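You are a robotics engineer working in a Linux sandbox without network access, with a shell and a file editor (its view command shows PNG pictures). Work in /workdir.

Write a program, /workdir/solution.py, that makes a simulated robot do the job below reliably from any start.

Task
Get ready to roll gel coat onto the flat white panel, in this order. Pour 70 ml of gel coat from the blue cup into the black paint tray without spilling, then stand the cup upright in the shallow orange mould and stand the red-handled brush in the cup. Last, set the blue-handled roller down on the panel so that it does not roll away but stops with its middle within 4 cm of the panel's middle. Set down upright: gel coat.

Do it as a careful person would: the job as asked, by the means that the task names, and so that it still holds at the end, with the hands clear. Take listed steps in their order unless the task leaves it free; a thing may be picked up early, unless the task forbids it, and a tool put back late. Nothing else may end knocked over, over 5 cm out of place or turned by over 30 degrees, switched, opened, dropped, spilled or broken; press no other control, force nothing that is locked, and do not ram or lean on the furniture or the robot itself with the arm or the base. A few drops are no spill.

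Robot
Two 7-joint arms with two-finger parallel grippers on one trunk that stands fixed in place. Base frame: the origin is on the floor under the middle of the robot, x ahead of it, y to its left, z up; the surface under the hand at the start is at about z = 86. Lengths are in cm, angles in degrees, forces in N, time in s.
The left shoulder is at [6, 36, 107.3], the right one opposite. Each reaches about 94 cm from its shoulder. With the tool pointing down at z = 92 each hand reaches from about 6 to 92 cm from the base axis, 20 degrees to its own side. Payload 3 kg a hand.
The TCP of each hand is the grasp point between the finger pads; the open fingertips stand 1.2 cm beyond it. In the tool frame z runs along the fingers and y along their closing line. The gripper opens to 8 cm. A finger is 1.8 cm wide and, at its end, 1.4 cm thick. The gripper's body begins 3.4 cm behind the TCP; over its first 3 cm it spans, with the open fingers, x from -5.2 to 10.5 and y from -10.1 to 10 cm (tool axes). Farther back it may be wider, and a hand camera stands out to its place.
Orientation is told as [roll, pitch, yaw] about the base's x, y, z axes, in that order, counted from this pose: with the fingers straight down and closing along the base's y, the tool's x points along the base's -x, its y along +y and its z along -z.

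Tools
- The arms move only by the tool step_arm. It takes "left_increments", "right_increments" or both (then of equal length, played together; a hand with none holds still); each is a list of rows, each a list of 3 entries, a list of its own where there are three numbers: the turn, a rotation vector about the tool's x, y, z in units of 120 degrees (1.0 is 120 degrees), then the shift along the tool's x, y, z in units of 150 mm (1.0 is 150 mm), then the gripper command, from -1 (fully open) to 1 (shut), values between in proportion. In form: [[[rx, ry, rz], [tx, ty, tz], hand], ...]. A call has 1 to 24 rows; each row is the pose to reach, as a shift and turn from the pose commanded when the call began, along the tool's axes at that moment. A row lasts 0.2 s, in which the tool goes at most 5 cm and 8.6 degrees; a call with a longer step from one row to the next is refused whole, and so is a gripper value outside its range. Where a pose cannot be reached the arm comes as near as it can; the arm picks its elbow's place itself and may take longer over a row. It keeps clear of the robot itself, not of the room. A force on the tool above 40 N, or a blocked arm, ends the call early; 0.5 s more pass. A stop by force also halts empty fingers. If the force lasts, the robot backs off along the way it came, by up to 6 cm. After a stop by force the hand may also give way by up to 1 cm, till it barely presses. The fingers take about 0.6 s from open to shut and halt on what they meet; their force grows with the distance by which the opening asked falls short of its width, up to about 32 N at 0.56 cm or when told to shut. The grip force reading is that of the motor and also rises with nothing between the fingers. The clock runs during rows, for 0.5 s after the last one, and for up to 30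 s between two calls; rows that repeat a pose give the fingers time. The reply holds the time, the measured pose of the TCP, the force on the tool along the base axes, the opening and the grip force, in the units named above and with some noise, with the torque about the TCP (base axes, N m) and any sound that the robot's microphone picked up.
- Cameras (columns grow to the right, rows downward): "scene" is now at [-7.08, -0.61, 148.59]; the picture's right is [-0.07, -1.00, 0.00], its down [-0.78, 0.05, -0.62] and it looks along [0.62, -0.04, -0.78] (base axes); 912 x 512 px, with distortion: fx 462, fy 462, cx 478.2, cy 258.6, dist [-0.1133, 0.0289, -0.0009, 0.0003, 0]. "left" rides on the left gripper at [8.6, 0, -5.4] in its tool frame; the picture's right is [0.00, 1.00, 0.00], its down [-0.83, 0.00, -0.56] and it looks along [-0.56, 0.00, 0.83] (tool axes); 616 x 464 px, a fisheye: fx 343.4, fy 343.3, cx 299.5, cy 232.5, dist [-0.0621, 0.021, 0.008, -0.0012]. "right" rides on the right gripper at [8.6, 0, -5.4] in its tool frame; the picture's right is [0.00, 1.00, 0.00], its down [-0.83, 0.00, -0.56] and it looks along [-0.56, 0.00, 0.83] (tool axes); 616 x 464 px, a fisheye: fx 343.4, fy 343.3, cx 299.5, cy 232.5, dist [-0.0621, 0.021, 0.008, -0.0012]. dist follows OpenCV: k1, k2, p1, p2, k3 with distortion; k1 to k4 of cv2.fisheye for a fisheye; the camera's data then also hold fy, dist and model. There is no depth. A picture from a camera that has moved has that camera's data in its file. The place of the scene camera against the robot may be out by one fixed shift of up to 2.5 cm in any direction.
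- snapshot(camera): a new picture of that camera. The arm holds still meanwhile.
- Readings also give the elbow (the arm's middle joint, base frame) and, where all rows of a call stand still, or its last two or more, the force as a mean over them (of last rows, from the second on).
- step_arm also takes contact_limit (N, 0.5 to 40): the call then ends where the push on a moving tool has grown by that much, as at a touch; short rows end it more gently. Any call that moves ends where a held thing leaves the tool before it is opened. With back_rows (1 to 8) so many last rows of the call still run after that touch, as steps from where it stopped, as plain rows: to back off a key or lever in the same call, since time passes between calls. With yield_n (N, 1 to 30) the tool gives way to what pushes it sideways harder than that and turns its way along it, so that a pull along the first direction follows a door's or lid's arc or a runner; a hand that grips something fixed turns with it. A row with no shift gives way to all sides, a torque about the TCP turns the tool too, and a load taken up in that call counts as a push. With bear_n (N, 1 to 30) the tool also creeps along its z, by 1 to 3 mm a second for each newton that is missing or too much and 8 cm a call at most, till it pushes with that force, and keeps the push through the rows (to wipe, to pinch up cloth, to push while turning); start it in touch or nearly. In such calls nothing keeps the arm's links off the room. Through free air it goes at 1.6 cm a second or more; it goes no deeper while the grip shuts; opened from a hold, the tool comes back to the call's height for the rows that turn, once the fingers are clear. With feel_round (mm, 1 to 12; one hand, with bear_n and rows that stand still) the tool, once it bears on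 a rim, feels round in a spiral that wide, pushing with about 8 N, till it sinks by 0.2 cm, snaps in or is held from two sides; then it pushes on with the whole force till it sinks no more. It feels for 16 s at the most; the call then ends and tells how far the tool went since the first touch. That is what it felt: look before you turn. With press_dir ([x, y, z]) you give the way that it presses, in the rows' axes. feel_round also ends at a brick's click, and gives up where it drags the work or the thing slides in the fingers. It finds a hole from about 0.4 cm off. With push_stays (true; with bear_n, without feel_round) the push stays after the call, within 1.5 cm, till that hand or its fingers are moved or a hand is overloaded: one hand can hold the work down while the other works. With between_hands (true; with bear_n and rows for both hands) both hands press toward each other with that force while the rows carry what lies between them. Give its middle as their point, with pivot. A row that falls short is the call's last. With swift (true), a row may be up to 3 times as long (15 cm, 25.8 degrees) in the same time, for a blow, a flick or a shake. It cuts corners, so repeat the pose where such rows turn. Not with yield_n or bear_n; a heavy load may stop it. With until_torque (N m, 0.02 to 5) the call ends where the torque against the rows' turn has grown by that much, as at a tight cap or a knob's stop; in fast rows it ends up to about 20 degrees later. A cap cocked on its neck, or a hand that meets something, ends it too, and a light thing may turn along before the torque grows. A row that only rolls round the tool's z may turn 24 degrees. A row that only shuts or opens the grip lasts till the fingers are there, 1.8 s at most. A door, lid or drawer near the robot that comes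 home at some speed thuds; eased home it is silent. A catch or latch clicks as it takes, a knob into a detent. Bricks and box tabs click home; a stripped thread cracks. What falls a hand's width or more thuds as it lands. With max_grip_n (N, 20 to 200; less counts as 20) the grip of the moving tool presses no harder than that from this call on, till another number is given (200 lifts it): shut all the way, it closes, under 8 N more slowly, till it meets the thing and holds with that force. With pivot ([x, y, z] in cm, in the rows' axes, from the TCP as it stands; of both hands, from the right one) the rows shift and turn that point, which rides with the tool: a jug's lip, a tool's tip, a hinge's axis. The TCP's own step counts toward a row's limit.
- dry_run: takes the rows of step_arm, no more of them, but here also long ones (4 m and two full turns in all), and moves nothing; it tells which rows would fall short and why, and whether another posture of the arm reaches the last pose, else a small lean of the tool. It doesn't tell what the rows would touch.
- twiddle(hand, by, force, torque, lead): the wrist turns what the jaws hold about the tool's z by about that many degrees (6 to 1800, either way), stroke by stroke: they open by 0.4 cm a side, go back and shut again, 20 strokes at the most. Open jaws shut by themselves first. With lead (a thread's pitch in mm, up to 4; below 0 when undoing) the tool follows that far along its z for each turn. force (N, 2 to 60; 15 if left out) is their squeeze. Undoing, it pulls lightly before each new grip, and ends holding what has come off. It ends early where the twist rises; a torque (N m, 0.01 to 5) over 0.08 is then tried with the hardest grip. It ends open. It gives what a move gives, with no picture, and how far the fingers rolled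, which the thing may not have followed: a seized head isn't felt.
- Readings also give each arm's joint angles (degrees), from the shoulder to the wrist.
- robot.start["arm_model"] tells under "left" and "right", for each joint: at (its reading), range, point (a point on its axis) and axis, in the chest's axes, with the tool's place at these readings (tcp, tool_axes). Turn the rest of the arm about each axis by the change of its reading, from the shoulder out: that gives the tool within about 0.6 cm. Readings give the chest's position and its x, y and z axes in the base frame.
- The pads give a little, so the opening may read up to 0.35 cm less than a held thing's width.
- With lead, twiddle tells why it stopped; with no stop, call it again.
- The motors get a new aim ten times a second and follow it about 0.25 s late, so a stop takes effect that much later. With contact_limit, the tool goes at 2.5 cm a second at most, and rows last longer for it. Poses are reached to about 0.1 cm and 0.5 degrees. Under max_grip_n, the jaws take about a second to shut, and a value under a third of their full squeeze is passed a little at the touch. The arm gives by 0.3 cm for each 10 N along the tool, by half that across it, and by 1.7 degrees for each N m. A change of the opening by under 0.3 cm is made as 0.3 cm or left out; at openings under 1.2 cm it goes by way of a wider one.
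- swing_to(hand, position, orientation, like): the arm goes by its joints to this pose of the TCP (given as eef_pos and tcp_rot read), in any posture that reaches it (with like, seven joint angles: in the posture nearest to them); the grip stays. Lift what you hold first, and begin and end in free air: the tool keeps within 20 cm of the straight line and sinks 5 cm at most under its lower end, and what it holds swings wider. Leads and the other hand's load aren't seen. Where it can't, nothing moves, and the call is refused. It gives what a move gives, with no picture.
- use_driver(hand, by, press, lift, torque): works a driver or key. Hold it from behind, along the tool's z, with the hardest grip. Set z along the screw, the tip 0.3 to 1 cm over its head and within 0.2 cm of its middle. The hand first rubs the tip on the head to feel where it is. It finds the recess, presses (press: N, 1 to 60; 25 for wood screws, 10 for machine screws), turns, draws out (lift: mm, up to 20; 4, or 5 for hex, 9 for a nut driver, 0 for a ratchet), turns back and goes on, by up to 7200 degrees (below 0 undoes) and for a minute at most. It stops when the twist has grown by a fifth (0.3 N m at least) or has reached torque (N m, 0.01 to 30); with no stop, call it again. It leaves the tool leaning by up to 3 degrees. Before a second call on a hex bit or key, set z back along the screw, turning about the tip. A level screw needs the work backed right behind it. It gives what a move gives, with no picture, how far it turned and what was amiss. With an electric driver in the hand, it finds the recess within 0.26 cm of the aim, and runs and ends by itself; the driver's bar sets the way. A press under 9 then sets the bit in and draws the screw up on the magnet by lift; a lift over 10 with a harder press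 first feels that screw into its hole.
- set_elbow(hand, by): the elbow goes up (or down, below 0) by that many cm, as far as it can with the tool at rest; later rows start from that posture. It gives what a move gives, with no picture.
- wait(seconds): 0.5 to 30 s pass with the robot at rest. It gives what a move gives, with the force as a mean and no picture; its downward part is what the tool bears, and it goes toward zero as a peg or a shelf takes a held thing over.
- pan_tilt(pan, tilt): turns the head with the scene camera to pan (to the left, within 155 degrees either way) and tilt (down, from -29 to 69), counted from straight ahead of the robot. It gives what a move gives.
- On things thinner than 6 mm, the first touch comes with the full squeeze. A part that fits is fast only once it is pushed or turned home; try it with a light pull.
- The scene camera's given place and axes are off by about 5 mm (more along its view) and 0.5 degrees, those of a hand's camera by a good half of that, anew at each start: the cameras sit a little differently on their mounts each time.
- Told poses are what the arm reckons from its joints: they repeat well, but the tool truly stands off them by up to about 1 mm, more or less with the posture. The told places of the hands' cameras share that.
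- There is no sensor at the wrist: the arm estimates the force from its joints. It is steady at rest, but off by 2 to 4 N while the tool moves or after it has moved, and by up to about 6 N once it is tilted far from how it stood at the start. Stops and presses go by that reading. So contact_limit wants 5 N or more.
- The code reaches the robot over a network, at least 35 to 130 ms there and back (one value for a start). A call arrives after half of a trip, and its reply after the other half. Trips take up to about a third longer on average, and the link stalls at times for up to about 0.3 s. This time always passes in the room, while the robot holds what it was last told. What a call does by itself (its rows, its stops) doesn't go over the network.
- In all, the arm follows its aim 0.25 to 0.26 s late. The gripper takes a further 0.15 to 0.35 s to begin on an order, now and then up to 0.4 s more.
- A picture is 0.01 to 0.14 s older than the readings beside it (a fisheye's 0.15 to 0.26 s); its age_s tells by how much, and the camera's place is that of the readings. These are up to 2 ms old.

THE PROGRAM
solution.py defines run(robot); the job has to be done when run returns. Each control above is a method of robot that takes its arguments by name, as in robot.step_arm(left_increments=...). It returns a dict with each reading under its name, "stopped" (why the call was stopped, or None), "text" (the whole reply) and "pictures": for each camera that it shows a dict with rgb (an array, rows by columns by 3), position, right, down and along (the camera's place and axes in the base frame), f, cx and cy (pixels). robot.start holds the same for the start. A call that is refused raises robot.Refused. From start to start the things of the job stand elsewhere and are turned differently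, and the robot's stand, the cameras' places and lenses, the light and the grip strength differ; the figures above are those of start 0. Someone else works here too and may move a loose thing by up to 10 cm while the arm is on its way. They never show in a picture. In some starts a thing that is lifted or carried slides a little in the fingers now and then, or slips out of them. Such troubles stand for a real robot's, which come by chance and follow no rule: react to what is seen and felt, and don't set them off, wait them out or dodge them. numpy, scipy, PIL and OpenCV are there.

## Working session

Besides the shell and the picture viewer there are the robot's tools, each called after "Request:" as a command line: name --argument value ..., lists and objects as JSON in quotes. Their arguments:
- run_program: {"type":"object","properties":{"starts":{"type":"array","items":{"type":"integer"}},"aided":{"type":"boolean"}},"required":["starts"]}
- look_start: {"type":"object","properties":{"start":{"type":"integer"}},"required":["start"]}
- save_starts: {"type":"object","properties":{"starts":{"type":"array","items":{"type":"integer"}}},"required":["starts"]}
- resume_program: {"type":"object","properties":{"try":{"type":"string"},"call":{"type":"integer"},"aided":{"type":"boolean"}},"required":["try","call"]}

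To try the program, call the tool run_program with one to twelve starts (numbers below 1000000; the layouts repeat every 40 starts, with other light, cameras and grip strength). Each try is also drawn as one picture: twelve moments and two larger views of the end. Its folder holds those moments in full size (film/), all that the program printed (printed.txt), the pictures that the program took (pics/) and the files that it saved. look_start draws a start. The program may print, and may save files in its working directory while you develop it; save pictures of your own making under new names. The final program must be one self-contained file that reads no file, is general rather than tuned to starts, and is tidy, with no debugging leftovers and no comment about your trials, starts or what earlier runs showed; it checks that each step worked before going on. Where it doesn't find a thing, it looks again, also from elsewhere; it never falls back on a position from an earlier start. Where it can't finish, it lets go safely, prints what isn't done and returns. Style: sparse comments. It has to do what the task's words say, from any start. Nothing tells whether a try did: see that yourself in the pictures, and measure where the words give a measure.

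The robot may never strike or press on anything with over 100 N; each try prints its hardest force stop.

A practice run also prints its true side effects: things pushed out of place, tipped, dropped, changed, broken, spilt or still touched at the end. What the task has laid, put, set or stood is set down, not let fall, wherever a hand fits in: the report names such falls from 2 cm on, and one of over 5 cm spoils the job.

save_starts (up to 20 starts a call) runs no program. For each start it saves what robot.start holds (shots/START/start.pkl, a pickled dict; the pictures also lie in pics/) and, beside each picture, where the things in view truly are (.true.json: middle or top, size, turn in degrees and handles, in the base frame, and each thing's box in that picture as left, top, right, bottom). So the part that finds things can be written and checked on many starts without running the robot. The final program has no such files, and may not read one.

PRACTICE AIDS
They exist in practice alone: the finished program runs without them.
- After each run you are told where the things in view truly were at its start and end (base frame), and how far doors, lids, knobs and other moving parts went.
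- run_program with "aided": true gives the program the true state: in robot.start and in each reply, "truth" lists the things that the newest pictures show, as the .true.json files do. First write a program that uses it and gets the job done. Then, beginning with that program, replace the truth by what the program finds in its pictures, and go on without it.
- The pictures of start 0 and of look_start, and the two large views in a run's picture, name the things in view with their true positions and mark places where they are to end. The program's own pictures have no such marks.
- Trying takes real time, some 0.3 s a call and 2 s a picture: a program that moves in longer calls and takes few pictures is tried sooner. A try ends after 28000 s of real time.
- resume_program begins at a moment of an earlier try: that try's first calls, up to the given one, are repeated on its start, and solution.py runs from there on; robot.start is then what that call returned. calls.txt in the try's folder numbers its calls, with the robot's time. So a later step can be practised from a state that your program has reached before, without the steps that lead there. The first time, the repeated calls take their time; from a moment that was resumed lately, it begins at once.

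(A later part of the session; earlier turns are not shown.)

```bash
cd /workdir && cat parts/p0_geo.py parts/p1_chain.py parts/p3_cam.py
```

```text
"""Pour gel coat, stand the cup in the mould and the brush in the cup, lay the roller on the panel."""
import copy
import itertools
from collections import namedtuple
from contextlib import suppress
from types import SimpleNamespace

import cv2
import numpy as np
from scipy.ndimage import gaussian_filter1d
from scipy.spatial.transform import Rotation as Rot

UP = np.array([0.0, 0.0, 1.0])
BENCH = 86.0


class Trouble(Exception):
    pass


class Lost(Trouble):
    pass


def unit(v):
    return v / np.linalg.norm(v, axis=-1, keepdims=True)


def wrap(deg, period=360.0):
    return (deg + period / 2) % period - period / 2


def heading(deg):
    a = np.radians(deg)
    return np.stack([np.cos(a), np.sin(a), 0 * a], -1)


def bearing(v):
    return np.degrees(np.arctan2(v[..., 1], v[..., 0]))


def turn(axis, deg):
    return Rot.from_rotvec(deg * unit(np.asarray(axis, float)), degrees=True).as_matrix()


FLIP = np.diag([1.0, -1.0, -1.0])


def tool(az, lean, roll=0.0):
    """Tool axes with the camera's side toward az and the fingers leaning that way by lean."""
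    return Rot.from_euler('ZYX', [az, -lean, roll], degrees=True).as_matrix() @ FLIP


def tool_angles(R):
    return Rot.from_matrix(R @ FLIP).as_euler('ZYX', degrees=True) * [1, -1, 1]


def between(Ra, Rb):
    return np.degrees(Rot.from_matrix(Ra.T @ Rb).magnitude())


class Chain:
    """Kinematics of one arm, for many postures at once."""

    def __init__(self, start, side):
        model = start['arm_model'][side]
        chest, origin = np.array(start['chest axes'], float).T, np.array(start['chest position'], float)
        self.q0 = np.array(model['at'], float)
        self.lo, self.hi = np.array(model['range'], float).T
        self.points = np.array(model['point']) @ chest.T + origin
        self.axes = unit(np.array(model['axis']) @ chest.T)
        self.tcp = chest @ model['tcp'] + origin
        self.tool = chest @ np.array(model['tool_axes']).T
        self.shoulder = self.points[0]
        self.sense = -np.sign(self.axes[6] @ self.tool[:, 2])

    def forward(self, q):
        R, t = np.tile(np.eye(3), (len(q), 1, 1)), np.zeros((len(q), 3))
        points, axes = np.zeros((2, len(q), 7, 3))
        for i in range(7):
            points[:, i], axes[:, i] = R @ self.points[i] + t, R @ self.axes[i]
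            R = R @ Rot.from_rotvec(np.outer(q[:, i] - self.q0[i], self.axes[i]), degrees=True).as_matrix()
            t = points[:, i] - R @ self.points[i]
        return R @ self.tcp + t, R @ self.tool, points, axes

    def seed(self, p, R):
        rho = bearing(p - self.shoulder)
        az = np.array([tool_angles(r)[0] for r in R])
        q = np.tile([0.0, 25, 0, 100, 0, 50, 0], (len(p), 1))
        q[:, 0] = rho * self.axes[0, 2]
        q[:, 6] = wrap(self.sense * (az - rho - 180) + 45) - 45
        return q

    def solve(self, q, p, R, rounds):
        """Postures near q that reach the poses, elbow up and off the limits; also how far they miss."""
        for k in range(rounds + 1):
            tcp, axes_now, points, axes = self.forward(q)
            error = np.c_[(p - tcp) / 40, Rot.from_matrix(R @ axes_now.transpose(0, 2, 1)).as_rotvec()]
            if k == rounds:
                return q, 40 * np.linalg.norm(error, axis=1)
            J = np.concatenate([np.cross(axes, tcp[:, None] - points) / 40, axes], 2).transpose(0, 2, 1)
            inverse = J.transpose(0, 2, 1) @ np.linalg.inv(J @ J.transpose(0, 2, 1) + 1e-3 * np.eye(6))
            ease = np.clip(self.lo + 25 - q, 0, None) - np.clip(q - self.hi + 25, 0, None) - 0.15 * q * [0, 0, 1, 0, 0, 0, 0]
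            ease *= k < rounds - 2
            step = ease + (inverse @ (np.degrees(error) - (J @ ease[..., None])[..., 0])[..., None])[..., 0]
            q = np.clip(q + step / np.maximum(1, abs(step).max(1, keepdims=True) / 20), self.lo, self.hi)

    def posture(self, p, R):
        return self.solve(self.seed(p[None], R[None]), p[None], R[None], 25)[0][0]

    def margin(self, q):
        return np.minimum(q - self.lo, self.hi - q).min(1)


def blur(image, sigma):
    return cv2.GaussianBlur(image, (0, 0), sigma)


def ramp(x, zero, one):
    return np.clip((x - zero) / (one - zero), 0, 1)


class Picture:
    def __init__(self, data):
        self.rgb = np.asarray(data['rgb'], np.float32)
        self.p = np.array(data['position'], float)
        u, _, vt = np.linalg.svd(np.array([data['right'], data['down'], data['along']], float).T)
        self.R = u @ vt
        self.f = np.array([data['f'], data.get('fy', data['f'])], float)
        self.c = np.array([data['cx'], data['cy']], float)
        self.k = np.array(data['dist'], float)
        self.fisheye = data['model'] == 'fisheye'
        self.clear = np.ones(self.rgb.shape[:2], np.float32)
        if self.fisheye:
            v, u = np.indices(self.clear.shape)
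            self.clear[(v > 448 - 0.00062 * (u - 300) ** 2) | (np.hypot(u - self.c[0], v - self.c[1]) > 335)] = 0
        logs = np.log(blur(self.rgb, 0.6) + 5)
        chroma = logs[..., [0, 2]] - logs[..., 1:2]
        a, b = np.moveaxis(chroma - np.median(chroma[(abs(chroma) < 0.3).all(-1) & (self.clear > 0)], axis=0), -1, 0)
        light = logs.mean(-1)
        self.maps = {'light': light, 'dark': -2 * np.exp(np.minimum(light - np.percentile(light, 70), 0)),
                     'white': (logs.min(-1) - np.hypot(a, b)) / 0.5,
                     'blue': ramp(b - a, 0.15, 0.6), 'cool': ramp(b - a, -1.0, -0.5) + ramp(b - a, 0.15, 0.6) / 2,
                     'red': ramp(a + np.minimum(b, 0) * 1.2, 0.04, 0.22),
                     'brown': ramp(np.minimum(-b, 3 * a), 0.06, 0.2), 'orange': ramp(np.minimum(-b, 1.6 * a), 0.35, 0.6)}

    def remounted(self, mount):
        other = copy.copy(self)
        other.p, other.R = self.p + self.R @ mount[:3], self.R @ Rot.from_rotvec(mount[3:], degrees=True).as_matrix()
        return other

    def project(self, points):
        q, k = (points - self.p) @ self.R, self.k
        if self.fisheye:
            r = np.hypot(q[..., 0], q[..., 1]) + 1e-9
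            t = np.minimum(np.arctan2(r, q[..., 2]), 1.5)
            uv = q[..., :2] * (t * np.polyval(np.r_[k[::-1], 1], t * t) / r)[..., None]
        else:
            x, y = np.moveaxis(np.clip(q[..., :2] / np.maximum(q[..., 2:], 1e-3), -1.6, 1.6), -1, 0)
            r2 = x * x + y * y
            g = 1 + r2 * (k[0] + r2 * (k[1] + r2 * k[4]))
            uv = np.stack([x * g + 2 * k[2] * x * y + k[3] * (r2 + 2 * x * x),
                           y * g + 2 * k[3] * x * y + k[2] * (r2 + 2 * y * y)], -1)
        return uv * self.f + self.c

    def on_plane(self, uv, z):
        K = np.array([[self.f[0], 0, self.c[0]], [0, self.f[1], self.c[1]], [0, 0, 1]])
        undistort = cv2.fisheye.undistortPoints if self.fisheye else cv2.undistortPoints
        n = undistort(np.asarray(uv, float).reshape(-1, 1, 2), K, self.k).reshape(-1, 2)
        d = np.c_[n, np.ones(len(n))] @ self.R.T
        return self.p + d * ((z - self.p[2]) / d[:, 2:])

    def without(self, points, margin):
        """The picture with the part that these points span left out of account."""
        other, hull = copy.copy(self), cv2.convexHull(self.project(points).round().astype(np.int32))
        other.clear = cv2.polylines(cv2.fillConvexPoly(self.clear.copy(), hull, 0), [hull], True, 0, 2 * margin)
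        return other

    def sample(self, name, points, res=0.0):
        """A map's values at an array of points, smoothed to that spacing, and which of them are in view."""
        uv = self.project(points).astype(np.float32)
        pixels = res * self.f[0] / np.linalg.norm(points.mean((0, 1)) - self.p)
        source = blur(self.maps[name], 0.4 * pixels) if pixels > 1.5 else self.maps[name]
        return (cv2.remap(source, uv, None, cv2.INTER_LINEAR, borderMode=cv2.BORDER_REPLICATE),
                cv2.remap(self.clear, uv, None, cv2.INTER_NEAREST))

    def plan(self, name, centre, half, res, level, yaw=0.0):
        """A map less its local mean, as seen from above on the level plane through centre, and what is in view."""
        u, v = np.meshgrid(*(np.arange(-round(h / res), round(h / res) + 1) * res for h in np.broadcast_to(half, 2)))
        image, seen = self.sample(name, centre + u[..., None] * heading(yaw) + v[..., None] * heading(yaw + 90), res)
        return (image - blur(image * seen, level / res) / (blur(seen, level / res) + 1e-4)) * seen, seen


def robust_fit(residual, x, scale, rounds=6):
    """Gauss-Newton with Cauchy weights; residual(x) gives the measured misfits and the priors' misfits."""
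    for _ in range(rounds):
        misfit, prior = residual(x)
        r = np.r_[misfit, prior]
        J = np.stack([(np.concatenate(residual(x + 1e-4 * d)) - r) / 1e-4 for d in np.eye(len(x))], 1)
        w = np.r_[1 / (1 + (misfit / scale) ** 2), np.ones(len(prior))]
        x = x - np.linalg.solve(J.T @ (J * w[:, None]) + 1e-9 * np.eye(len(x)), J.T @ (w * r))
    return x


def bench_matches(a, b, centre, half=30.0, res=0.1, size=16, reach=18):
    """Pixels of two pictures that show the same grain of the bench top."""
    (A, seen_a), (B, seen_b) = (picture.plan('light', centre, half, res, 0.6) for picture in (a, b))
    A, B, m = blur(A, 1.2), blur(B, 1.2), size + reach
    seen = cv2.erode(seen_a * seen_b, np.ones((2 * size + 9,) * 2, np.uint8))
    pairs = []
    for i, j in itertools.product(range(m, len(A) - m, 15), repeat=2):
        if seen[i, j]:
            s = cv2.matchTemplate(B[i - m:i + m + 1, j - m:j + m + 1], A[i - size:i + size + 1, j - size:j + size + 1],
                                  cv2.TM_CCOEFF_NORMED)
            v, u = np.unravel_index(s.argmax(), s.shape)
            if s[v, u] > 0.75 and 0 < min(u, v) and max(u, v) < 2 * reach:
                top = s[v - 1:v + 2, u - 1:u + 2]
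                slope = np.array([top[1, 2] - top[1, 0], top[2, 1] - top[0, 1]]) / 2
                cross = (top[0, 0] + top[2, 2] - top[0, 2] - top[2, 0]) / 4
                bend = np.array([[top[1] @ [1, -2, 1], cross], [cross, top[:, 1] @ [1, -2, 1]]])
                if np.linalg.eigvalsh(bend).max() < -0.015:
                    pairs.append([[j, i], np.array([j + u, i + v]) - reach - np.linalg.solve(bend, slope)])
    spots = centre + np.pad(np.reshape(pairs, (-1, 2, 2)) * res - half, ((0, 0), (0, 0), (0, 1)))
    return a.project(spots[:, 0]), b.project(spots[:, 1])


def camera_mount(pictures, centre):
    """The shift and turn of a hand's camera that make the bench top agree in its pictures, or None."""
    links = [(a, b, *bench_matches(a, b, centre)) for a, b in itertools.combinations(pictures, 2)]
    links = [link for link in links if len(link[2]) > 8]

    def residual(mount):
        return np.concatenate([(a.remounted(mount).on_plane(u, BENCH) - b.remounted(mount).on_plane(v, BENCH))[:, :2].ravel()
                               for a, b, u, v in links]), 0.2 * mount

    if len(links) < 2:
        return None
    mount = np.zeros(6)
    for scale in (0.5, 0.15, 0.04):
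        mount = robust_fit(residual, mount, scale)
    return mount if (abs(residual(mount)[0]) < 0.08).sum() > 80 and abs(mount).max() < 1.5 else None
```

```bash
cd /workdir && cat parts/p6_arm.py parts/p7_cell.py
```

```text
def grid(*ranges):
    return np.array(list(itertools.product(*ranges)), float)


# Points on the gripper's body, its camera and the wrist, in the tool frame.
BODY = np.r_[grid((-3.2, 0, 3.2), (-9.4, -7, -4.5, 0, 4.5, 7, 9.4), (-3.4,)),
             grid((-3.2, 3.2), (-10.1, 0, 10.1), (-4.2, -7, -10)),
             grid((-5.3,), (-2, 2), (-4.5,)), grid((7, 10.5), (-2.5, 2.5), (-4.3, -8)),
             grid((-4.5, 4.5), (-4.5, 4.5), (-12, -16))]
HULLS = {'cup': np.r_[placed(CUP_RIM, np.zeros(4), 0), placed(0.8 * CUP_RIM, np.zeros(4), -10)],
         'brush': grid((-11, 11), (-2.6, 2.6), (0,)),
         'roller': np.r_[grid((-2, 6), (-1.3, 1.3), (0,)), grid((17, 20), (-6, 6), (0,))]}
AT_ZERO = np.diag([-1.0, 1.0, -1.0])
LENS, SIGHT = np.array([8.6, 0, -5.4]), unit(np.array([-0.46, 0, 0.89]))


def finger_points(opening):
    half = opening / 2
    return np.r_[grid((-0.9, 0.9), (-half - 1.4, half + 1.4), (1.2,)), grid((-1, 1), (-half - 2.4, half + 2.4), (-1.5,))]


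def gap(points, boxes):
    """Distance from points to the nearest box (x, y, yaw, half length, half width, top) on the bench."""
    least = np.full(points.shape[:-1], 99.0)
    for x, y, yaw, length, width, top in boxes:
        d = (points - [x, y, 0]) @ turn(UP, yaw)
        out = np.stack([abs(d[..., 0]) - length, abs(d[..., 1]) - width, d[..., 2] - top], -1)
        least = np.minimum(least, np.linalg.norm(np.maximum(out, 0), axis=-1) + np.minimum(out.max(-1), 0))
    return least


def line(a, b, step=4.0, spin=7.0):
    """Poses from a (left out) to b, at most step cm and spin degrees apart."""
    rotation = Rot.from_matrix(a[1].T @ b[1]).as_rotvec()
    n = int(np.ceil(max(1, np.linalg.norm(b[0] - a[0]) / step, between(a[1], b[1]) / spin)))
    return [(a[0] + (b[0] - a[0]) * s, a[1] @ Rot.from_rotvec(rotation * s).as_matrix()) for s in np.arange(1, n + 1) / n]


def split(paths):
    return (np.array([[pose[part] for pose in path] for path in paths]) for part in (0, 1))


class Arm:
    def __init__(self, cell, side):
        self.cell, self.robot, self.side = cell, cell.robot, side
        self.chain = Chain(self.robot.start, side)
        self.opening = 8.0
        self.mount = None
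        self.load = None

    def reading(self, key):
        return np.array(self.cell.state[f'{self.side}_{key}'], float)

    @property
    def p(self):
        return self.reading('eef_pos')

    @property
    def R(self):
        return Rot.from_euler('xyz', self.reading('tcp_rot'), degrees=True).as_matrix() @ AT_ZERO

    @property
    def width(self):
        return float(self.reading('gripper_width'))

    def held_points(self):
        return self.load.point + HULLS[self.load.name] @ self.load.axes.T if self.load else np.zeros((0, 3))

    def rows(self, poses):
        p, R, last, rows = self.p, self.R, np.zeros(3), []
        for place, axes in poses:
            short = Rot.from_matrix(R.T @ axes).as_rotvec(degrees=True)
            last = min(short, short - 360 * unit(short + 1e-9), key=lambda v: np.linalg.norm(v - last))
            rows.append([(last / 120).tolist(), (R.T @ (place - p) / 15).tolist(), 1 - self.opening / 4])
        return {f'{self.side}_increments': rows}

    def play(self, poses, **options):
        """Runs through the poses; True if a touch that was asked for ended it early."""
        for i in range(0, len(poses), 22):
            part = poses[i:i + 22]
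            self.cell.state = self.robot.step_arm(**self.rows(part), **options)
            stopped = self.cell.state['stopped']
            if stopped and 'left the tool' in stopped:
                self.load = None
            elif stopped and 'contact_limit' in options:
                return True
            if stopped or np.linalg.norm(self.p - part[-1][0]) > 1 or between(self.R, part[-1][1]) > 3:
                raise Trouble(stopped or f'the {self.side} arm fell short')
        return False

    def move(self, p, R=None, step=4.0, spin=7.0, **options):
        return self.play(line((self.p, self.R), (p, self.R if R is None else R), step, spin), **options)

    def rise(self, height):
        self.move(self.p + max(0.0, BENCH + height - self.p[2]) * UP, step=1.5)

    def set_jaws(self, opening, **options):
        self.opening = opening
        self.play([(self.p, self.R)] * 6, **options)
        if self.width < opening - 0.8:
            raise Trouble(f'the {self.side} fingers do not open')

    def lower(self, p, R, slack=1.0):
        """Brings the load down onto what is under it, which it should meet at this pose."""
        for height, step in ((1.5, 0.5), (-slack, 0.12)):
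            while self.p[2] > p[2] + height + 0.2:
                before = self.p[2]
                if not self.move(p + height * UP, R, step, contact_limit=6):
                    break
                if self.p[2] < p[2] + 0.4 or self.p[2] > before - 0.3:
                    return

    def polar(self, p, R, last_joint):
        """Bearing, distance and height from the shoulder, then the tool's angles from that bearing."""
        d = p - self.chain.shoulder
        az, lean, roll = tool_angles(R)
        near = 180 + self.chain.sense * last_joint
        return np.array([bearing(d), np.hypot(d[0], d[1]), p[2], near + wrap(az - bearing(d) - near), lean, roll])

    def from_polar(self, x):
        return self.chain.shoulder * [1, 1, 0] + x[1] * heading(x[0]) + x[2] * UP, tool(x[0] + x[3], x[4], x[5])

    def above(self, x, height, easy):
        """The polar pose x raised to the height, and drawn toward the easy distance as far as the joints ask."""
        options = np.tile(x, (9, 1))
        options[:, 1], options[:, 2] = np.linspace(x[1], easy, 9), max(x[2], height)
        if options[0, 2] > x[2]:
            fine = self.strain([[self.from_polar(o)] for o in options])[0] < 3.4
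            return options[fine.argmax() if fine.any() else 0]
        return options[0]

    def along(self, stations, step, spin):
        poses = []
        for s, t in zip(stations, stations[1:]):
            d = t - s
            length = np.linalg.norm([np.radians(d[0]) * max(s[1], t[1]), d[1], d[2]])
            n = int(np.ceil(max(length / step, (abs(d[0] + d[3]) + np.hypot(d[4], d[5])) / spin) - 1e-3))
            poses += [self.from_polar(s + d * k / n) for k in range(1, n + 1)]
        return poses or [self.from_polar(stations[-1])]

    def route(self, p, R, height, step, spin):
        """Up to the height, round at a distance that is easy and clear, out and down to the pose."""
        q = self.chain.posture(p, R)
        a, b = self.polar(self.p, self.R, self.reading('joint angles')[6]), self.polar(p, R, q[6])
        middle, hull = np.clip((a[1] + b[1]) / 2, 50, 58), np.r_[BODY, self.held_points()]
        up, down = self.above(a, height, middle), self.above(b, height, middle)
        detours = [[np.r_[end[0], easy, end[2:]] for end in (up, down)] for easy in (middle, 50, 45)]
        for detour in [[]] * int(abs(a - b)[3:].max() < 30) + detours:
            poses = self.along([a, up, *detour, down, b], step, spin)
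            room = gap(np.array([place + hull @ axes.T for place, axes in poses]), self.cell.obstacles()).min(1)
            if room.min() > min(2, room[0], room[-1]) - 0.5:
                break
        return poses

    def reaches(self, poses):
        try:
            return not any('fall short' in key for key in self.robot.dry_run(**self.rows(poses)))
        except self.robot.Refused:
            return False

    def go(self, paths, costs, height=108.0, step=4.0, spin=7.0):
        """Travels to the start of the cheapest path that a dry run passes, and tells which that is."""
        order = [k for k in np.argsort(costs + self.cell.whim(len(costs))) if costs[k] < np.inf]
        for k in order[:4] + order[4::1 + len(order) // 8]:
            route = self.route(*paths[k][0], height, step, spin)
            if self.reaches(route[::-(1 + len(route) // 18)][::-1] + list(paths[k][1:])):
                self.play(route)
                return k
        raise Trouble(f'the {self.side} arm has no way there')

    def strain(self, paths):
        """For each path a cost that grows as a joint nears its end, infinite out of reach; and where the forearm goes."""
        P, A = split(paths)
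        q, cost, forearm = self.chain.seed(P[:, 0], A[:, 0]), 0, []
        for k in range(P.shape[1]):
            q, miss = self.chain.solve(q, P[:, k], A[:, k], 10 if k else 25)
            margin = self.chain.margin(q)
            cost = np.maximum(cost, np.where((miss < 0.15) & (margin > 2), 30 / (margin + 1), np.inf))
            forearm.append(self.chain.forward(q)[2][:, 3:5])
        return cost, np.concatenate(forearm, 1)

    def rate(self, paths, *handled, opening=8.0):
        """A cost for each path: low with room at the joints and round the hand, infinite if it won't do."""
        (cost, forearm), (P, A) = self.strain(paths), split(paths)
        body, tips = ((P[:, :, None] + points @ A.swapaxes(2, 3)).reshape(len(P), -1, 3) for points in (BODY, finger_points(opening)))
        room, leeway = (np.minimum(gap(np.concatenate([body, tips], 1), boxes).min(1), gap(forearm, boxes).min(1) - 7)
                        for boxes in (self.cell.boxes(*handled), self.cell.obstacles()))
        room = np.min([room, body[..., 2].min(1) - BENCH, forearm[..., 2].min(1) - BENCH - 9], 0)
        cost += np.maximum(2 / room.clip(0.3), 2 / leeway.clip(1) + 2 * (1 - leeway).clip(0))
        return np.where((room > 0.3) & (leeway > -7), cost, np.inf)

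    def around(self, place, step):
        """Bearings for the hand's camera side at a place that the last joint allows, and their turn from the shoulder's."""
        turns = 180 + self.chain.sense * np.arange(-180.0, 95, step)
        return bearing(place - self.chain.shoulder) + turns, turns

    def park(self):
        """Out to the side and clear of the head's view, in a plain posture."""
        outward = np.sign(self.chain.shoulder[1])
        p, R = np.array([32, 68 * outward, 126]), tool(180 + 30 * outward, 0)
        if np.linalg.norm(self.p - p) > 2:
            try:
                self.go([[(p, R)]], [0], height=114)
            except Trouble:
                self.rise(34)
        plain = self.chain.posture(p, R)
        if abs(self.reading('joint angles') - plain).max() > 15:
            angles = Rot.from_matrix(R @ AT_ZERO).as_euler('xyz', degrees=True)
            self.cell.state = self.robot.swing_to(hand=self.side, position=p.tolist(), orientation=angles.tolist(), like=plain.tolist())

    def snapshot(self, rest=0.5):
        self.cell.state = self.robot.wait(seconds=rest)
        picture = Picture(self.robot.snapshot(camera=self.side)['pictures'][self.side])
        return picture if self.mount is None else picture.remounted(self.mount)

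    def look(self):
        """A picture from the hand, with the fingers and what they hold left out."""
        picture, half = self.snapshot(), self.width / 2
        finger = np.r_[grid((-1, 1), (half, half + 1.5), (1.2, -0.8)), grid((-1.3, 1.3), (half + 0.5, half + 3.6), (-3.4,))]
        for part in (finger, finger * [1, -1, 1], self.held_points())[:3 if self.load else 2]:
            picture = picture.without(self.p + part @ self.R.T, 10)
        return picture

    def view(self, target, distance, slant=27.0, turn_by=180.0):
        """A picture of the target, as nearly from above and turned as wished as reach and room allow."""
        azs, turns = self.around(target, 15)
        options = grid(range(len(azs)), (-20, -5, 10, 20, 27, 35, 45))
        index, leans = options[:, 0].astype(int), options[:, 1]
        paths = [[(target - R @ (distance * SIGHT + LENS), R)] for R in map(tool, azs[index], leans)]
        self.go(paths, self.rate(paths) + 0.012 * abs(turns[index] - turn_by) + 0.08 * abs(leans - slant))
        return self.look()

    def calibrate(self, place):
        """Finds how the camera sits on the hand from three views of the bench there; gives these views."""
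        place, sense = np.r_[place[:2], BENCH], self.chain.sense
        aside = np.cross(UP, unit((place - self.chain.shoulder) * [1, 1, 0])) * sense
        pictures = [self.view(place + shift * aside, distance, slant, 180 + sense * j7)
                    for shift, distance, slant, j7 in ((7, 40, 10, 40), (-6, 38, 0, -30), (3, 31, 30, -110))]
        self.mount = camera_mount(pictures, place)
        return pictures if self.mount is None else [picture.remounted(self.mount) for picture in pictures]


# Half length, half width and height of the room that a thing takes, and how far that lies ahead of its pose.
BULK = {'cup': (3.7, 3.7, 10, 0), 'cup in mould': (3.7, 3.7, 10, 0), 'tray': (17, 14, 6.5, 0), 'mould': (13.8, 10.8, 2.6, 0),
        'panel': (7.5, 10, 1.2, 0), 'brush': (11, 2.6, 1.7, 0), 'roller': (13, 5.8, 2.5, 7),
        'brush in cup': (6, 6, 23, 0)}
ENOUGH = {'cup': 0.65, 'cup in mould': 0.65, 'tray': 0.55, 'mould': 0.5, 'panel': 0.68, 'brush': 0.72, 'roller': 0.72}
BENCH_MIDDLE, BENCH_HALF = np.array([58, -5, BENCH]), (42, 72)


def box(name, pose):
    length, width, height, ahead = BULK[name]
    return (*(pose[:2] + ahead * heading(pose[3])[:2]), pose[3], length, width, pose[2] + height)


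def footprint(name, pose):
    length, width, _, ahead = BULK[name]
    return placed(grid(ahead + np.linspace(-length, length, 7), (-width, 0, width)), pose, 0.5)


def within(place, pose, length, width):
    return (abs((place[:3] - pose[:3]) @ turn(UP, pose[3]))[:2] <= (length, width)).all()


class Cell:
    """The two arms and what is known of the things on the bench."""

    def __init__(self, robot):
        self.robot, self.state = robot, robot.start
        self.arms = Arm(self, 'left'), Arm(self, 'right')
        self.things = {}
        self.clutter = []
        self.failures, self.random = 0, np.random.default_rng(1)

    def whim(self, count):
        """Added to costs, so that a new attempt goes about it differently."""
        return 0.5 * self.failures * self.random.random(count)

    def nearest_arm(self, place):
        return min(self.arms, key=lambda arm: np.linalg.norm(place - arm.chain.shoulder))

    def arm_for(self, *names):
        return self.nearest_arm(np.mean([self.things[name][:3] for name in names if name in self.things] or [BENCH_MIDDLE], axis=0))

    def use(self, arm):
        for other in self.arms:
            if other is not arm:
                other.park()
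        return arm

    def boxes(self, *skip):
        return [box(name, pose) for name, pose in self.things.items() if name not in skip]

    def obstacles(self):
        """Room that is best kept out of: cartons, and the back of the bench with its tall things."""
        back = [(self.things[name][0] + behind + 20, self.things[name][1], 0, 20, half, top)
                for name, behind, half, top in (('panel', 12, 38, 126), ('mould', 15, 28, 101)) if name in self.things]
        return back + self.clutter

    def note_cartons(self, pictures, place):
        """Whatever near a place is brown at the height of a carton's flap in every picture that shows it is an obstacle."""
        spots = np.pad(grid(*[np.arange(-24, 25, 2)] * 2), ((0, 0), (0, 1))) + [*place[:2], BENCH + 11]
        brown, seen = np.moveaxis([picture.sample('brown', spots[None]) for picture in pictures], 1, 0)[:, :, 0] > 0.5
        spots = spots[(brown & seen).any(0) & ~(seen & ~brown).any(0)]
        spots = spots[np.argsort(np.linalg.norm(spots - place[:3], axis=1))[:50]]
        self.clutter = [(x, y, 0, 1.2, 1.2, BENCH + 16) for x, y, _ in spots]

    def head_picture(self):
        return Picture(self.robot.snapshot(camera='scene')['pictures']['scene'])

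    def survey(self, pictures):
        """Rough places of the things, from the head."""
        for name in ('cup', 'tray', 'mould', 'panel', 'brush', 'roller'):
            fits = [search(picture, name, BENCH_MIDDLE, BENCH_HALF, 6)[0] for picture in pictures]
            support, pose = max(fits, key=lambda fit: fit[0])
            if support > 0.8 * ENOUGH[name]:
                self.things[name] = pose
                if name == 'tray':
                    hull = np.r_[placed(TRAY_RIM, pose, 6.5), placed(0.9 * TRAY_RIM, pose, 0)]
                    pictures = [picture.without(hull, 2) for picture in pictures]

    def guesses(self, name):
        """Where a thing was last seen, then where the head sees its like, then all along the bench."""
        if name in self.things:
            yield from [self.things.pop(name)[:3]] * 2
        for pan, tilt in ((0, 48), (30, 55), (-35, 55)):
            self.use(None)
            self.state = self.robot.pan_tilt(pan=pan, tilt=tilt)
            picture = self.head_picture()
            self.state = self.robot.pan_tilt(pan=self.robot.start['head pan, tilt'][0], tilt=self.robot.start['head pan, tilt'][1])
            for support, pose in search(picture, name, BENCH_MIDDLE, BENCH_HALF, 6)[:2]:
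                if support > 0.8 * ENOUGH[name]:
                    yield pose[:3]
        yield from grid((42, 65), (35, 5, -25, -50), (BENCH,))

    def foot(self, name, place):
        """The height of what a thing at that place rests on."""
        if name == 'roller' and 'panel' in self.things and within(place, self.things['panel'], 10, 12.5):
            return BENCH + 1.2
        return BENCH + 0.6 * (name == 'cup in mould')

    def spot(self, picture, name, place):
        """The thing's pose in a hand's picture, or None."""
        for support, pose in search(picture, name, np.r_[place[:2], self.foot(name, place)], 18, 5):
            if support < ENOUGH[name]:
                break
            if name in ('tray', 'roller'):
                mark, contrast = (ribs, 1.5) if name == 'tray' else (wire, 4)
                ahead, behind = mark(picture, pose), mark(picture, pose + [0, 0, 0, 180])
                if not (ahead > contrast * behind or behind > contrast * ahead):
                    continue
                pose[3] += 180 * (behind > ahead)
            pose[2] = self.foot(name, pose)
            return fit_outline(picture, name, pose)[1]
        return None

    def locate(self, name, arm):
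        """Measures a thing with the hand's camera, and looks elsewhere if it isn't there."""
        for count, place in enumerate(self.guesses(name)):
            arm = self.use(arm if count < 2 else self.nearest_arm(place))
            try:
                pictures = arm.calibrate(place) if arm.mount is None else []
                distance = (38 if name in ('tray', 'mould') else 31) + 7 * (count > 0)
                pictures.append(arm.view(np.r_[place[:2], BENCH + BULK[name][2]], distance, 27, 180 - 70 * arm.chain.sense * (1 - count % 2)))
            except Trouble:
                continue
            pose = self.spot(pictures[-1], name, place)
            if pose is not None:
                self.things[name] = pose
                return pictures
        raise Lost(f'the {name} was not found')

    def follow(self, name, picture, least=0.5):
        """Finds a known thing again in a closer picture; True if it is about where it was."""
        old = self.things[name]
        support, pose = fit_outline(picture, name, old)
        other = search(picture, name, old[:3], 12, 3, old[3])[0]
        if other[0] > support + 0.08:
            support, pose = other
        if support < least:
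            raise Trouble(f'the {name} is no longer where it was')
        self.things[name] = pose
        return np.linalg.norm(pose[:2] - old[:2]) < 1.6 and abs(pose[3] - old[3]) < 6
```

```bash
cd /workdir && cat parts/p8_job.py
```

```text
AMOUNT = 70.0
# The gel is thick and stops running some degrees of tilt past the brim; till that lead is measured, a low one is taken.
LOW_LEAD = 1.6
# Grips on a lying handle: how far along it, the hand's turn from it, its lean and its roll.
BRUSH_GRIPS = grid((-3.8,), (0,), (12, 20, 25, 30, 38), (0,))
ROLLER_GRIPS = grid((3.6, 1), (0, 180), (-15, 0, 15, 30), (0, -10, 10))
JAWS = 4.6


class Load:
    """A thing in a hand: a point and the axes of it in the tool frame, and the way back to where it was taken."""

    def __init__(self, arm, name, point, axes, back):
        self.arm, self.name, self.back = arm, name, back
        self.set(point, axes)

    def set(self, point, axes):
        self.point, self.axes = (point - self.arm.p) @ self.arm.R, self.arm.R.T @ axes

    def now(self):
        return self.arm.p + self.arm.R @ self.point, self.arm.R @ self.axes

    def at(self, point, axes):
        """The hand's pose that puts the thing so."""
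        R = axes @ self.axes.T
        return point - R @ self.point, R


def tipped(az, tilt):
    return Rot.from_euler('ZY', [az, tilt], degrees=True).as_matrix()


def cup_path(cup, az):
    """From behind the cup to a grip just under its rim, and up."""
    p, R = cup[:3] + 8.6 * UP - 0.17 * heading(az), tool(az, 35)
    return [(p + shift, R) for shift in (4 * UP - 5 * heading(az), -5 * heading(az), 0 * UP, 10 * UP)]


def handle_path(thing, along, side, lean, roll):
    """From above a lying handle to a grip on it, and up."""
    R = tool(thing[3] + side, lean, roll)
    p = thing[:3] + along * heading(thing[3]) + (0.15 - (finger_points(JAWS) @ R.T)[:, 2].min()) * UP
    return [(p + height * UP, R) for height in (14, 3, 0, 7)]


def standing_brush(tip, az):
    return tip + 11.1 * UP, tipped(az, 90)


class Job(Cell):
    def __init__(self, robot):
        super().__init__(robot)
        self.filled, self.lead = None, LOW_LEAD
        self.done = set()

    def pick(self, name, arm, make_path, options, costs):
        """Takes a thing by the best option, looking again on the way in; False if the thing had been moved meanwhile."""
        cup = name == 'cup'
        arm.set_jaws(8 if cup else JAWS)
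        option = options[arm.go([make_path(self.things[name], *option) for option in options], costs)]
        for stage in (1, 2):
            if not self.follow(name, arm.look()):
                arm.rise(20)
                return False
            path = make_path(self.things[name], *option)
            if stage == 1:
                arm.move(*path[1], step=2)
        arm.move(path[2][0] + (path[1][0] - path[2][0]) * 0.9, path[2][1], step=1)
        if arm.move(*path[2], step=0.5, contact_limit=8) and np.linalg.norm(arm.p - path[2][0]) > 0.5:
            raise Trouble(f'the fingers met something at the {name}')
        if cup and not self.follow(name, arm.look(), 0.3):
            raise Trouble('the cup is not between the fingers')
        arm.set_jaws(0, max_grip_n=30 if cup else 200)
        if not (6.3 < arm.width < 7.7 if cup else 1.7 < arm.width < 3.2):
            raise Trouble(f'the grip on the {name} is wrong')
        pose = self.things[name]
        point, axes = (pose[:3] + 10 * UP, tipped(option[0], 0)) if cup else (pose[:3] + UP, tipped(pose[3], 0))
        arm.load = Load(arm, name, point, axes, [path[3], (arm.p, arm.R), path[1]])
        arm.move(*path[3], step=1)
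        if arm.width < 1.5:
            raise Trouble(f'the {name} slipped out')
        return True

    def release(self, arm, away, opening=8.0):
        arm.load = None
        arm.set_jaws(opening)
        arm.move(away, step=1)

    def take_cup(self, arm):
        for _ in range(4):
            cup = self.things['cup']
            azs, turns = arm.around(cup[:3], 10)
            costs = arm.rate([cup_path(cup, az) for az in azs], 'cup') + 0.01 * abs(turns - 180 + 90 * arm.chain.sense)
            if self.pick('cup', arm, cup_path, azs[:, None], costs):
                return self.gauge(arm, 0)
        raise Trouble('the cup keeps moving')

    def gauge(self, arm, play=3.0):
        """Measures the cup in the hand; its axis is taken over only if it is off by more than the play."""
        rim, axes = arm.load.now()
        gauge = Gauge(arm.snapshot(1.5), rim, axes[:, 2])
        gauge.slid = False
        if gauge.sure:
            swing = Rot.align_vectors([gauge.axis], [axes[:, 2]])[0]
            gauge.slid = np.degrees(swing.magnitude()) > play
            arm.load.set(gauge.rim, swing.as_matrix() @ axes if gauge.slid else axes)
        if gauge.slid:
            self.lead = LOW_LEAD
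        return gauge

    def pouring(self, arm, spot, az, tilt):
        """The hand's pose that has the cup's lip over the spot, as low as the tray allows."""
        lip = np.r_[spot[:2], BENCH + max(8.3 + 10 * np.cos(np.radians(tilt)), 11.5)]
        return arm.load.at(lip - RIM * tipped(az, tilt)[:, 0], tipped(az, tilt))

    def over_tray(self, arm):
        """Brings the cup over the tray, if it can over its well; gives the spot to pour on and the bearing to pour in."""
        for _ in range(4):
            tray = self.things['tray']
            azs, turns = arm.around(tray[:3], 15)
            options = grid((-9.7, -3, 4), (-6, -3, 0, 3, 6), range(len(azs)))
            spots, index = placed(options[:, :2], tray, 0), options[:, 2].astype(int)
            paths = [[self.pouring(arm, spot, az, tilt) for tilt in (0, 30, 60, 86)] for spot, az in zip(spots, azs[index])]
            overhang = gap(spots - 9 * heading(azs[index]), [(*tray[[0, 1, 3]], 14, 11, 99)]).clip(0)
            costs = (arm.rate(paths, 'cup') + 0.005 * abs(turns[index] - 180 + 90 * arm.chain.sense)
                     + abs(options[:, :2] - [-9.7, 0]) @ [0.8, 0.15] + 0.3 * overhang)
            k = arm.go(paths, costs, BENCH + 18.8, 2.0, 5.0)
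            if self.follow('tray', arm.look(), 0.4):
                return spots[k], azs[index[k]]
        raise Trouble('the tray keeps moving')

    def dry_spots(self, arm, az):
        """Places for the cup's lip at which the camera has the tray's dry ribs behind the cup, the handiest first."""
        tray = self.things['tray']
        spots = placed(grid((6, 9, 12), range(-16, 17, 4)), tray, 0) + 11 * heading(az)
        paths = [[self.pouring(arm, spot, az, tilt) for tilt in (0, 45)] for spot in spots]
        costs = arm.rate(paths, 'cup') + 0.1 * np.linalg.norm(spots - tray[:3], axis=1)
        return (spots[k] for k in np.argsort(costs) if costs[k] < np.inf and arm.reaches(paths[k]))

    def read_level(self, arm, az):
        """What is in the cup, from two pictures that agree, and whether the cup has slid."""
        amounts, slid = [], False
        for spot, tilt in zip(self.dry_spots(arm, az), (0, 0, 0, 6, 0, 10, 0)):
            arm.move(*self.pouring(arm, spot, az, tilt), step=1.5, spin=3)
            gauge = self.gauge(arm)
            slid |= gauge.slid
            if gauge.sure:
                for amount in amounts:
                    if abs(gauge.amount - amount) < 1.5:
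                        return (gauge.amount + amount) / 2, slid
                amounts.append(gauge.amount)
        if not amounts:
            raise Trouble('the level in the cup cannot be read')
        return np.median(amounts), slid

    def tip(self, arm, spot, az, amount, keep):
        """Tilts the cup till it should hold no more than it is to keep, and back; gives the greatest tilt."""
        brim = brim_tilt(amount)
        check, dry = min(45, brim - 12), next(self.dry_spots(arm, az), spot)
        arm.move(*self.pouring(arm, dry, az, 0), step=1.5, spin=3)
        arm.play([self.pouring(arm, dry, az, tilt) for tilt in np.linspace(0, check, 13)[1:]])
        self.gauge(arm, 3.5)
        arm.move(*self.pouring(arm, spot, az, check), step=1.2, spin=3)
        top = brim_tilt(keep) + self.lead
        rise = np.r_[np.linspace(check, brim - 2, 10), np.linspace(brim - 2, top, 11)[1:]]
        arm.play([self.pouring(arm, spot, az, tilt) for tilt in rise])
        self.state = self.robot.wait(seconds=8)
        arm.play([self.pouring(arm, spot, az, tilt) for tilt in np.linspace(top, 0, 20)[1:]])
        return top

    def pour(self):
        arm = self.arm_for('cup', 'mould')
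        for name in ('mould', 'tray', 'cup'):
            self.locate(name, arm)
        self.take_cup(arm)
        spot, az = self.over_tray(arm)
        amount, _ = self.read_level(arm, az)
        self.filled = self.filled or amount
        keep = self.filled - AMOUNT
        for _ in range(8):
            if amount < keep + 2:
                return
            top = self.tip(arm, spot, az, amount, keep)
            before, (amount, slid) = amount, self.read_level(arm, az)
            if not slid:
                self.lead = min(top - brim_tilt(amount), self.lead + 3) + (0.25 if amount < before - 1 else 0.5)
        raise Trouble(f'only {self.filled - amount:.0f} ml came out')

    def stand_cup(self):
        arm = self.arm_for('cup', 'mould')
        if arm.load is None:
            if 'cup in mould' in self.things:
                self.things['cup'] = self.things.pop('cup in mould')
            for name in ('mould', 'cup'):
                self.locate(name, arm)
            self.take_cup(arm)

        def path_in(az):
            p, R = arm.load.at(self.things['mould'][:3] + 10.6 * UP, tipped(az, 0))
            back = -heading(az)
            return [(p + shift, R) for shift in (14 * UP + 9 * back, 4 * UP, 0 * UP, 5 * back, 5 * back + 7 * UP)]

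        for _ in range(4):
            azs, turns = arm.around(self.things['mould'][:3], 10)
            paths = [path_in(az) for az in azs]
            costs = arm.rate(paths, 'cup') + 0.01 * abs(turns - 180 + 90 * arm.chain.sense)
            az = azs[arm.go(paths, costs, BENCH + 18.8, 2.0, 5.0)]
            self.gauge(arm)
            if self.follow('mould', arm.look(), 0.4):
                arm.move(*path_in(az)[1], step=1.5)
                if self.follow('mould', arm.look(), 0.3):
                    break
        else:
            raise Trouble('the mould keeps moving')
        path = path_in(az)
        arm.lower(*path[2])
        if arm.p[2] > path[2][0][2] + 1.5:
            raise Trouble('the cup met something over the mould')
        self.things['cup'] = np.r_[arm.load.now()[0][:2], BENCH, 0]
        self.release(arm, arm.p - 5 * heading(az))
        arm.move(*path[4], step=2)
        self.things['cup in mould'] = self.things.pop('cup') + [0, 0, 0.6, 0]
        self.follow('cup in mould', arm.look(), 0.65)
        self.check_cup()

    def check_cup(self):
        if not within(self.things['cup in mould'], self.things['mould'], 7.4, 4.4):
            self.done.discard(self.stand_cup)
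            raise Trouble('the cup is not on the floor of the mould')

    def grip_costs(self, name, poses, grips):
        """By arm, pose of the thing and grip: the cost of taking it or laying it down so."""
        paths = [handle_path(pose, *grip) for pose in poses for grip in grips]
        return np.array([arm.rate(paths, name, 'panel', opening=JAWS).reshape(len(poses), -1) for arm in self.arms])

    def pick_handle(self, name, grips, costs):
        """Picks with the arm whose costs are lowest; gives that arm, or None if the thing had been moved."""
        arm = self.use(self.arms[(costs.min(1) + [arm.mount is None for arm in self.arms] + self.whim(2)).argmin()])
        if arm.mount is None:
            arm.calibrate(self.things[name])
        return arm if self.pick(name, arm, handle_path, grips, costs[self.arms.index(arm)]) else None

    def take_handle(self, name, grips, onward):
        """Takes the brush or the roller, given what each arm and grip will cost afterwards."""
        shifted = False
        for _ in range(6):
            costs = self.grip_costs(name, [self.things[name]], grips)[:, 0] + onward
            if costs.min() > 11 - self.failures and not shifted:
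                shifted = self.shift(name, grips, onward, costs.min())
            elif arm := self.pick_handle(name, grips, costs):
                return arm
        raise Trouble(f'the {name} keeps moving')

    def shift(self, name, grips, onward, limit):
        """Lays a thing that lies awkwardly in a handier place nearby, if there is one; False if it had been moved meanwhile."""
        pose, boxes = self.things[name], self.boxes(name) + self.obstacles()
        places = pose + grid((0, 5, 10, 15), np.sign(pose[1]) * np.array([6, -2, -10, -18]), (0,), range(-135, 181, 45))
        spans = np.array([footprint(name, place) for place in places])
        places = np.r_[[pose], places[(gap(spans, boxes).min(1) > 2) & (spans[..., 0].min(1) > pose[0] - 3)]]
        any_grips = grid(grips[:1, 0], (0, 180), (-20, 0, 20, 38), (0,))
        first = self.grip_costs(name, places, any_grips)
        later = (self.grip_costs(name, places, grips) + onward[:, None]).min((0, 2))
        later[later > limit - 3] = np.inf
        costs = first[:, 0] + (first + later[:, None]).min(1)
        if costs.min() > 2 * limit + 3 or costs.min() == np.inf:
            return True
        arm = self.pick_handle(name, any_grips, costs)
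        if arm:
            k, rest = self.carry(arm, places, later)
            self.lay(arm, rest, places[k])
        return bool(arm)

    def carry(self, arm, places, costs):
        """Brings the held brush or roller over the best of the places; gives which, and the hand's pose there."""
        rests = [arm.load.at(place[:3] + UP, tipped(place[3], 0)) for place in places]
        paths = [[(p + 11 * UP, R), (p, R)] for p, R in rests]
        k = arm.go(paths, arm.rate(paths, arm.load.name, 'panel', opening=JAWS) + costs, BENCH + 19, 3.0, 5.0)
        return k, rests[k]

    def lay(self, arm, rest, place):
        """Sets the held brush or roller down and sees where it comes to rest; gives that picture."""
        name = arm.load.name
        self.things[name] = place
        arm.lower(*rest, 0.5)
        self.release(arm, arm.p + 9 * UP, JAWS)
        self.state = self.robot.wait(seconds=3)
        return self.locate(name, arm)[-1]

    def insertions(self, arm, grip, cup):
        """Bearings from which the hand may stand the brush in the cup, with their paths and costs."""
        azs, turns = arm.around(cup[:3], 15)
        paths = [[grip.at(*standing_brush(cup[:3] + height * UP, az)) for height in (13, 0.3)] for az in azs]
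        for path, az in zip(paths, azs):
            path.append((path[1][0] + 7 * heading(az) + 2 * UP, path[1][1]))
        return azs, paths, arm.rate(paths, 'brush', 'cup in mould') + 0.008 * abs(turns - 180)

    def cup_from_head(self):
        """Where the head sees the cup in the mould, or None."""
        support, pose = search(self.head_picture(), 'cup in mould', self.things['cup in mould'][:3], 16, 3)[0]
        return pose if support > 0.6 else None

    def stand_brush(self):
        self.locate('cup in mould', self.arm_for('cup in mould'))
        self.check_cup()
        self.locate('brush', self.arm_for('brush'))
        self.use(None)
        cup, seen = self.things['cup in mould'], self.cup_from_head()
        hands = [SimpleNamespace(p=p, R=R) for p, R in (handle_path(np.zeros(4), *grip)[2] for grip in BRUSH_GRIPS)]
        onward = [[self.insertions(arm, Load(hand, 'brush', UP, np.eye(3), None), cup)[2].min() for hand in hands] for arm in self.arms]
        arm = self.take_handle('brush', BRUSH_GRIPS, onward + 0.1 * abs(BRUSH_GRIPS[:, 2] - 25))
        azs, paths, costs = self.insertions(arm, arm.load, cup)
        az = azs[arm.go(paths, costs, paths[0][0][0][2], 3.0, 6.0)]
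        for height in (13, 10.8):
            arm.load.set(*(held_brush(arm.snapshot(), *arm.load.now()) or arm.load.now()))
            now = self.cup_from_head()
            if seen is not None and now is not None and np.linalg.norm((now - seen)[:2]) > 2.5:
                raise Trouble('the cup has been moved')
            arm.move(*arm.load.at(*standing_brush(cup[:3] + (height - 2.2) * UP, az)), step=0.5, spin=2, contact_limit=6)
        p, R = arm.load.at(*standing_brush(cup[:3] + 0.25 * UP, az))
        arm.lower(p, R, 1.2)
        if arm.p[2] > p[2] + 2.5:
            raise Trouble('the brush does not go into the cup')
        self.release(arm, arm.p + 7 * heading(az) + 2 * UP)
        del self.things['brush']
        picture = arm.look()
        arm.move(arm.p + 16 * UP)
        arm.park()
        if not any(brush_in_cup(view, cup) for view in (picture, self.head_picture())):
            raise Trouble('the brush does not stand in the cup')
        self.things['brush in cup'] = cup

    def lays(self):
        """Poses of the roller slantwise on the panel with its drum well on it."""
        panel = self.things['panel']
        yaws = panel[3] + 90 + np.array([35, -35, 145, -145, 20, -20, 160, -160])
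        return np.c_[panel[:3] - 9 * heading(yaws) + 1.2 * UP, yaws], np.repeat([0.0, 1.5], 4)

    def lay_roller(self):
        arm = self.arm_for('roller')
        pictures = self.locate('roller', arm)
        if len(pictures) < 2:
            pictures.append(arm.view(self.things['roller'][:3], 40, 0))
        self.note_cartons(pictures, self.things['roller'])
        self.locate('panel', self.arm_for('roller', 'panel'))
        places, costs = self.lays()
        onward = (self.grip_costs('roller', places, ROLLER_GRIPS) + costs[:, None]).min(1)
        arm = self.take_handle('roller', ROLLER_GRIPS, onward + abs(ROLLER_GRIPS - [3.6, 0, 15, 0]) @ [0.5, 0.003, 0.03, 0.15])
        for _ in range(4):
            places, costs = self.lays()
            k, rest = self.carry(arm, places, costs)
            if self.follow('panel', arm.look(), 0.3):
                break
        else:
            raise Trouble('the panel keeps moving')
        self.follow('panel', self.lay(arm, rest, places[k]), 0.3)
        roller, panel = self.things['roller'], self.things['panel']
        if np.linalg.norm((roller[:3] + 7 * heading(roller[3]) - panel[:3])[:2]) > 3.2:
            raise Trouble('the roller lies too far from the middle of the panel')

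    def put_back(self, arm):
        """Sets down what a hand still holds where it was taken, or else where it is, and takes the hand away."""
        self.state, load = self.robot.wait(seconds=1), arm.load
        if load and arm.width > 1.5:
            above, rest, away = load.back
            try:
                if load.name == 'cup':
                    rim, axes = load.now()
                    arm.move(*load.at(np.r_[rim[:2], max(rim[2], BENCH + 20)], tipped(bearing(np.cross(axes[:, 1], UP)), 0)), 1.5, 4)
                else:
                    arm.rise(29)
                arm.go([[above]], [0], BENCH + 20, 2.0, 5.0)
            except Trouble:
                rest, away = (np.r_[arm.p[:2], rest[0][2]], arm.R), (arm.p, arm.R)
            arm.lower(*rest)
            self.release(arm, away[0], 8 if load.name == 'cup' else JAWS)
        arm.load = None
        if arm.opening == 0 and arm.width > 0.3:
            arm.set_jaws(min(8, arm.width + 2.5))
        arm.rise(20)
        arm.set_jaws(8)

    def work(self):
        steps = {self.pour: 'pour the gel coat', self.stand_cup: 'stand the cup in the mould',
                 self.stand_brush: 'stand the brush in the cup', self.lay_roller: 'lay the roller on the panel'}
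        troubles = (Trouble, self.robot.Refused)
        reason, upset = None, False
        while len(self.done) < len(steps) and self.failures < 9:
            try:
                if upset:
                    for arm in self.arms:
                        self.put_back(arm)
                        arm.park()
                if not self.things:
                    self.use(None)
                    self.survey([Picture(self.robot.start['pictures']['scene']), self.head_picture()])
                step = next(step for step in steps if step not in self.done)
                step()
                self.done.add(step)
                upset = False
            except troubles as why:
                self.failures += 5 if isinstance(why, Lost) else 1
                reason, upset = why, True
        for arm in self.arms:
            with suppress(*troubles):
                self.put_back(arm)
            with suppress(*troubles):
                arm.park()
        left = [words for step, words in steps.items() if step not in self.done]
        print(f'Not done: {"; ".join(left)} ({reason}).' if left else 'All done.')


def run(robot):
    Job(robot).work()
```

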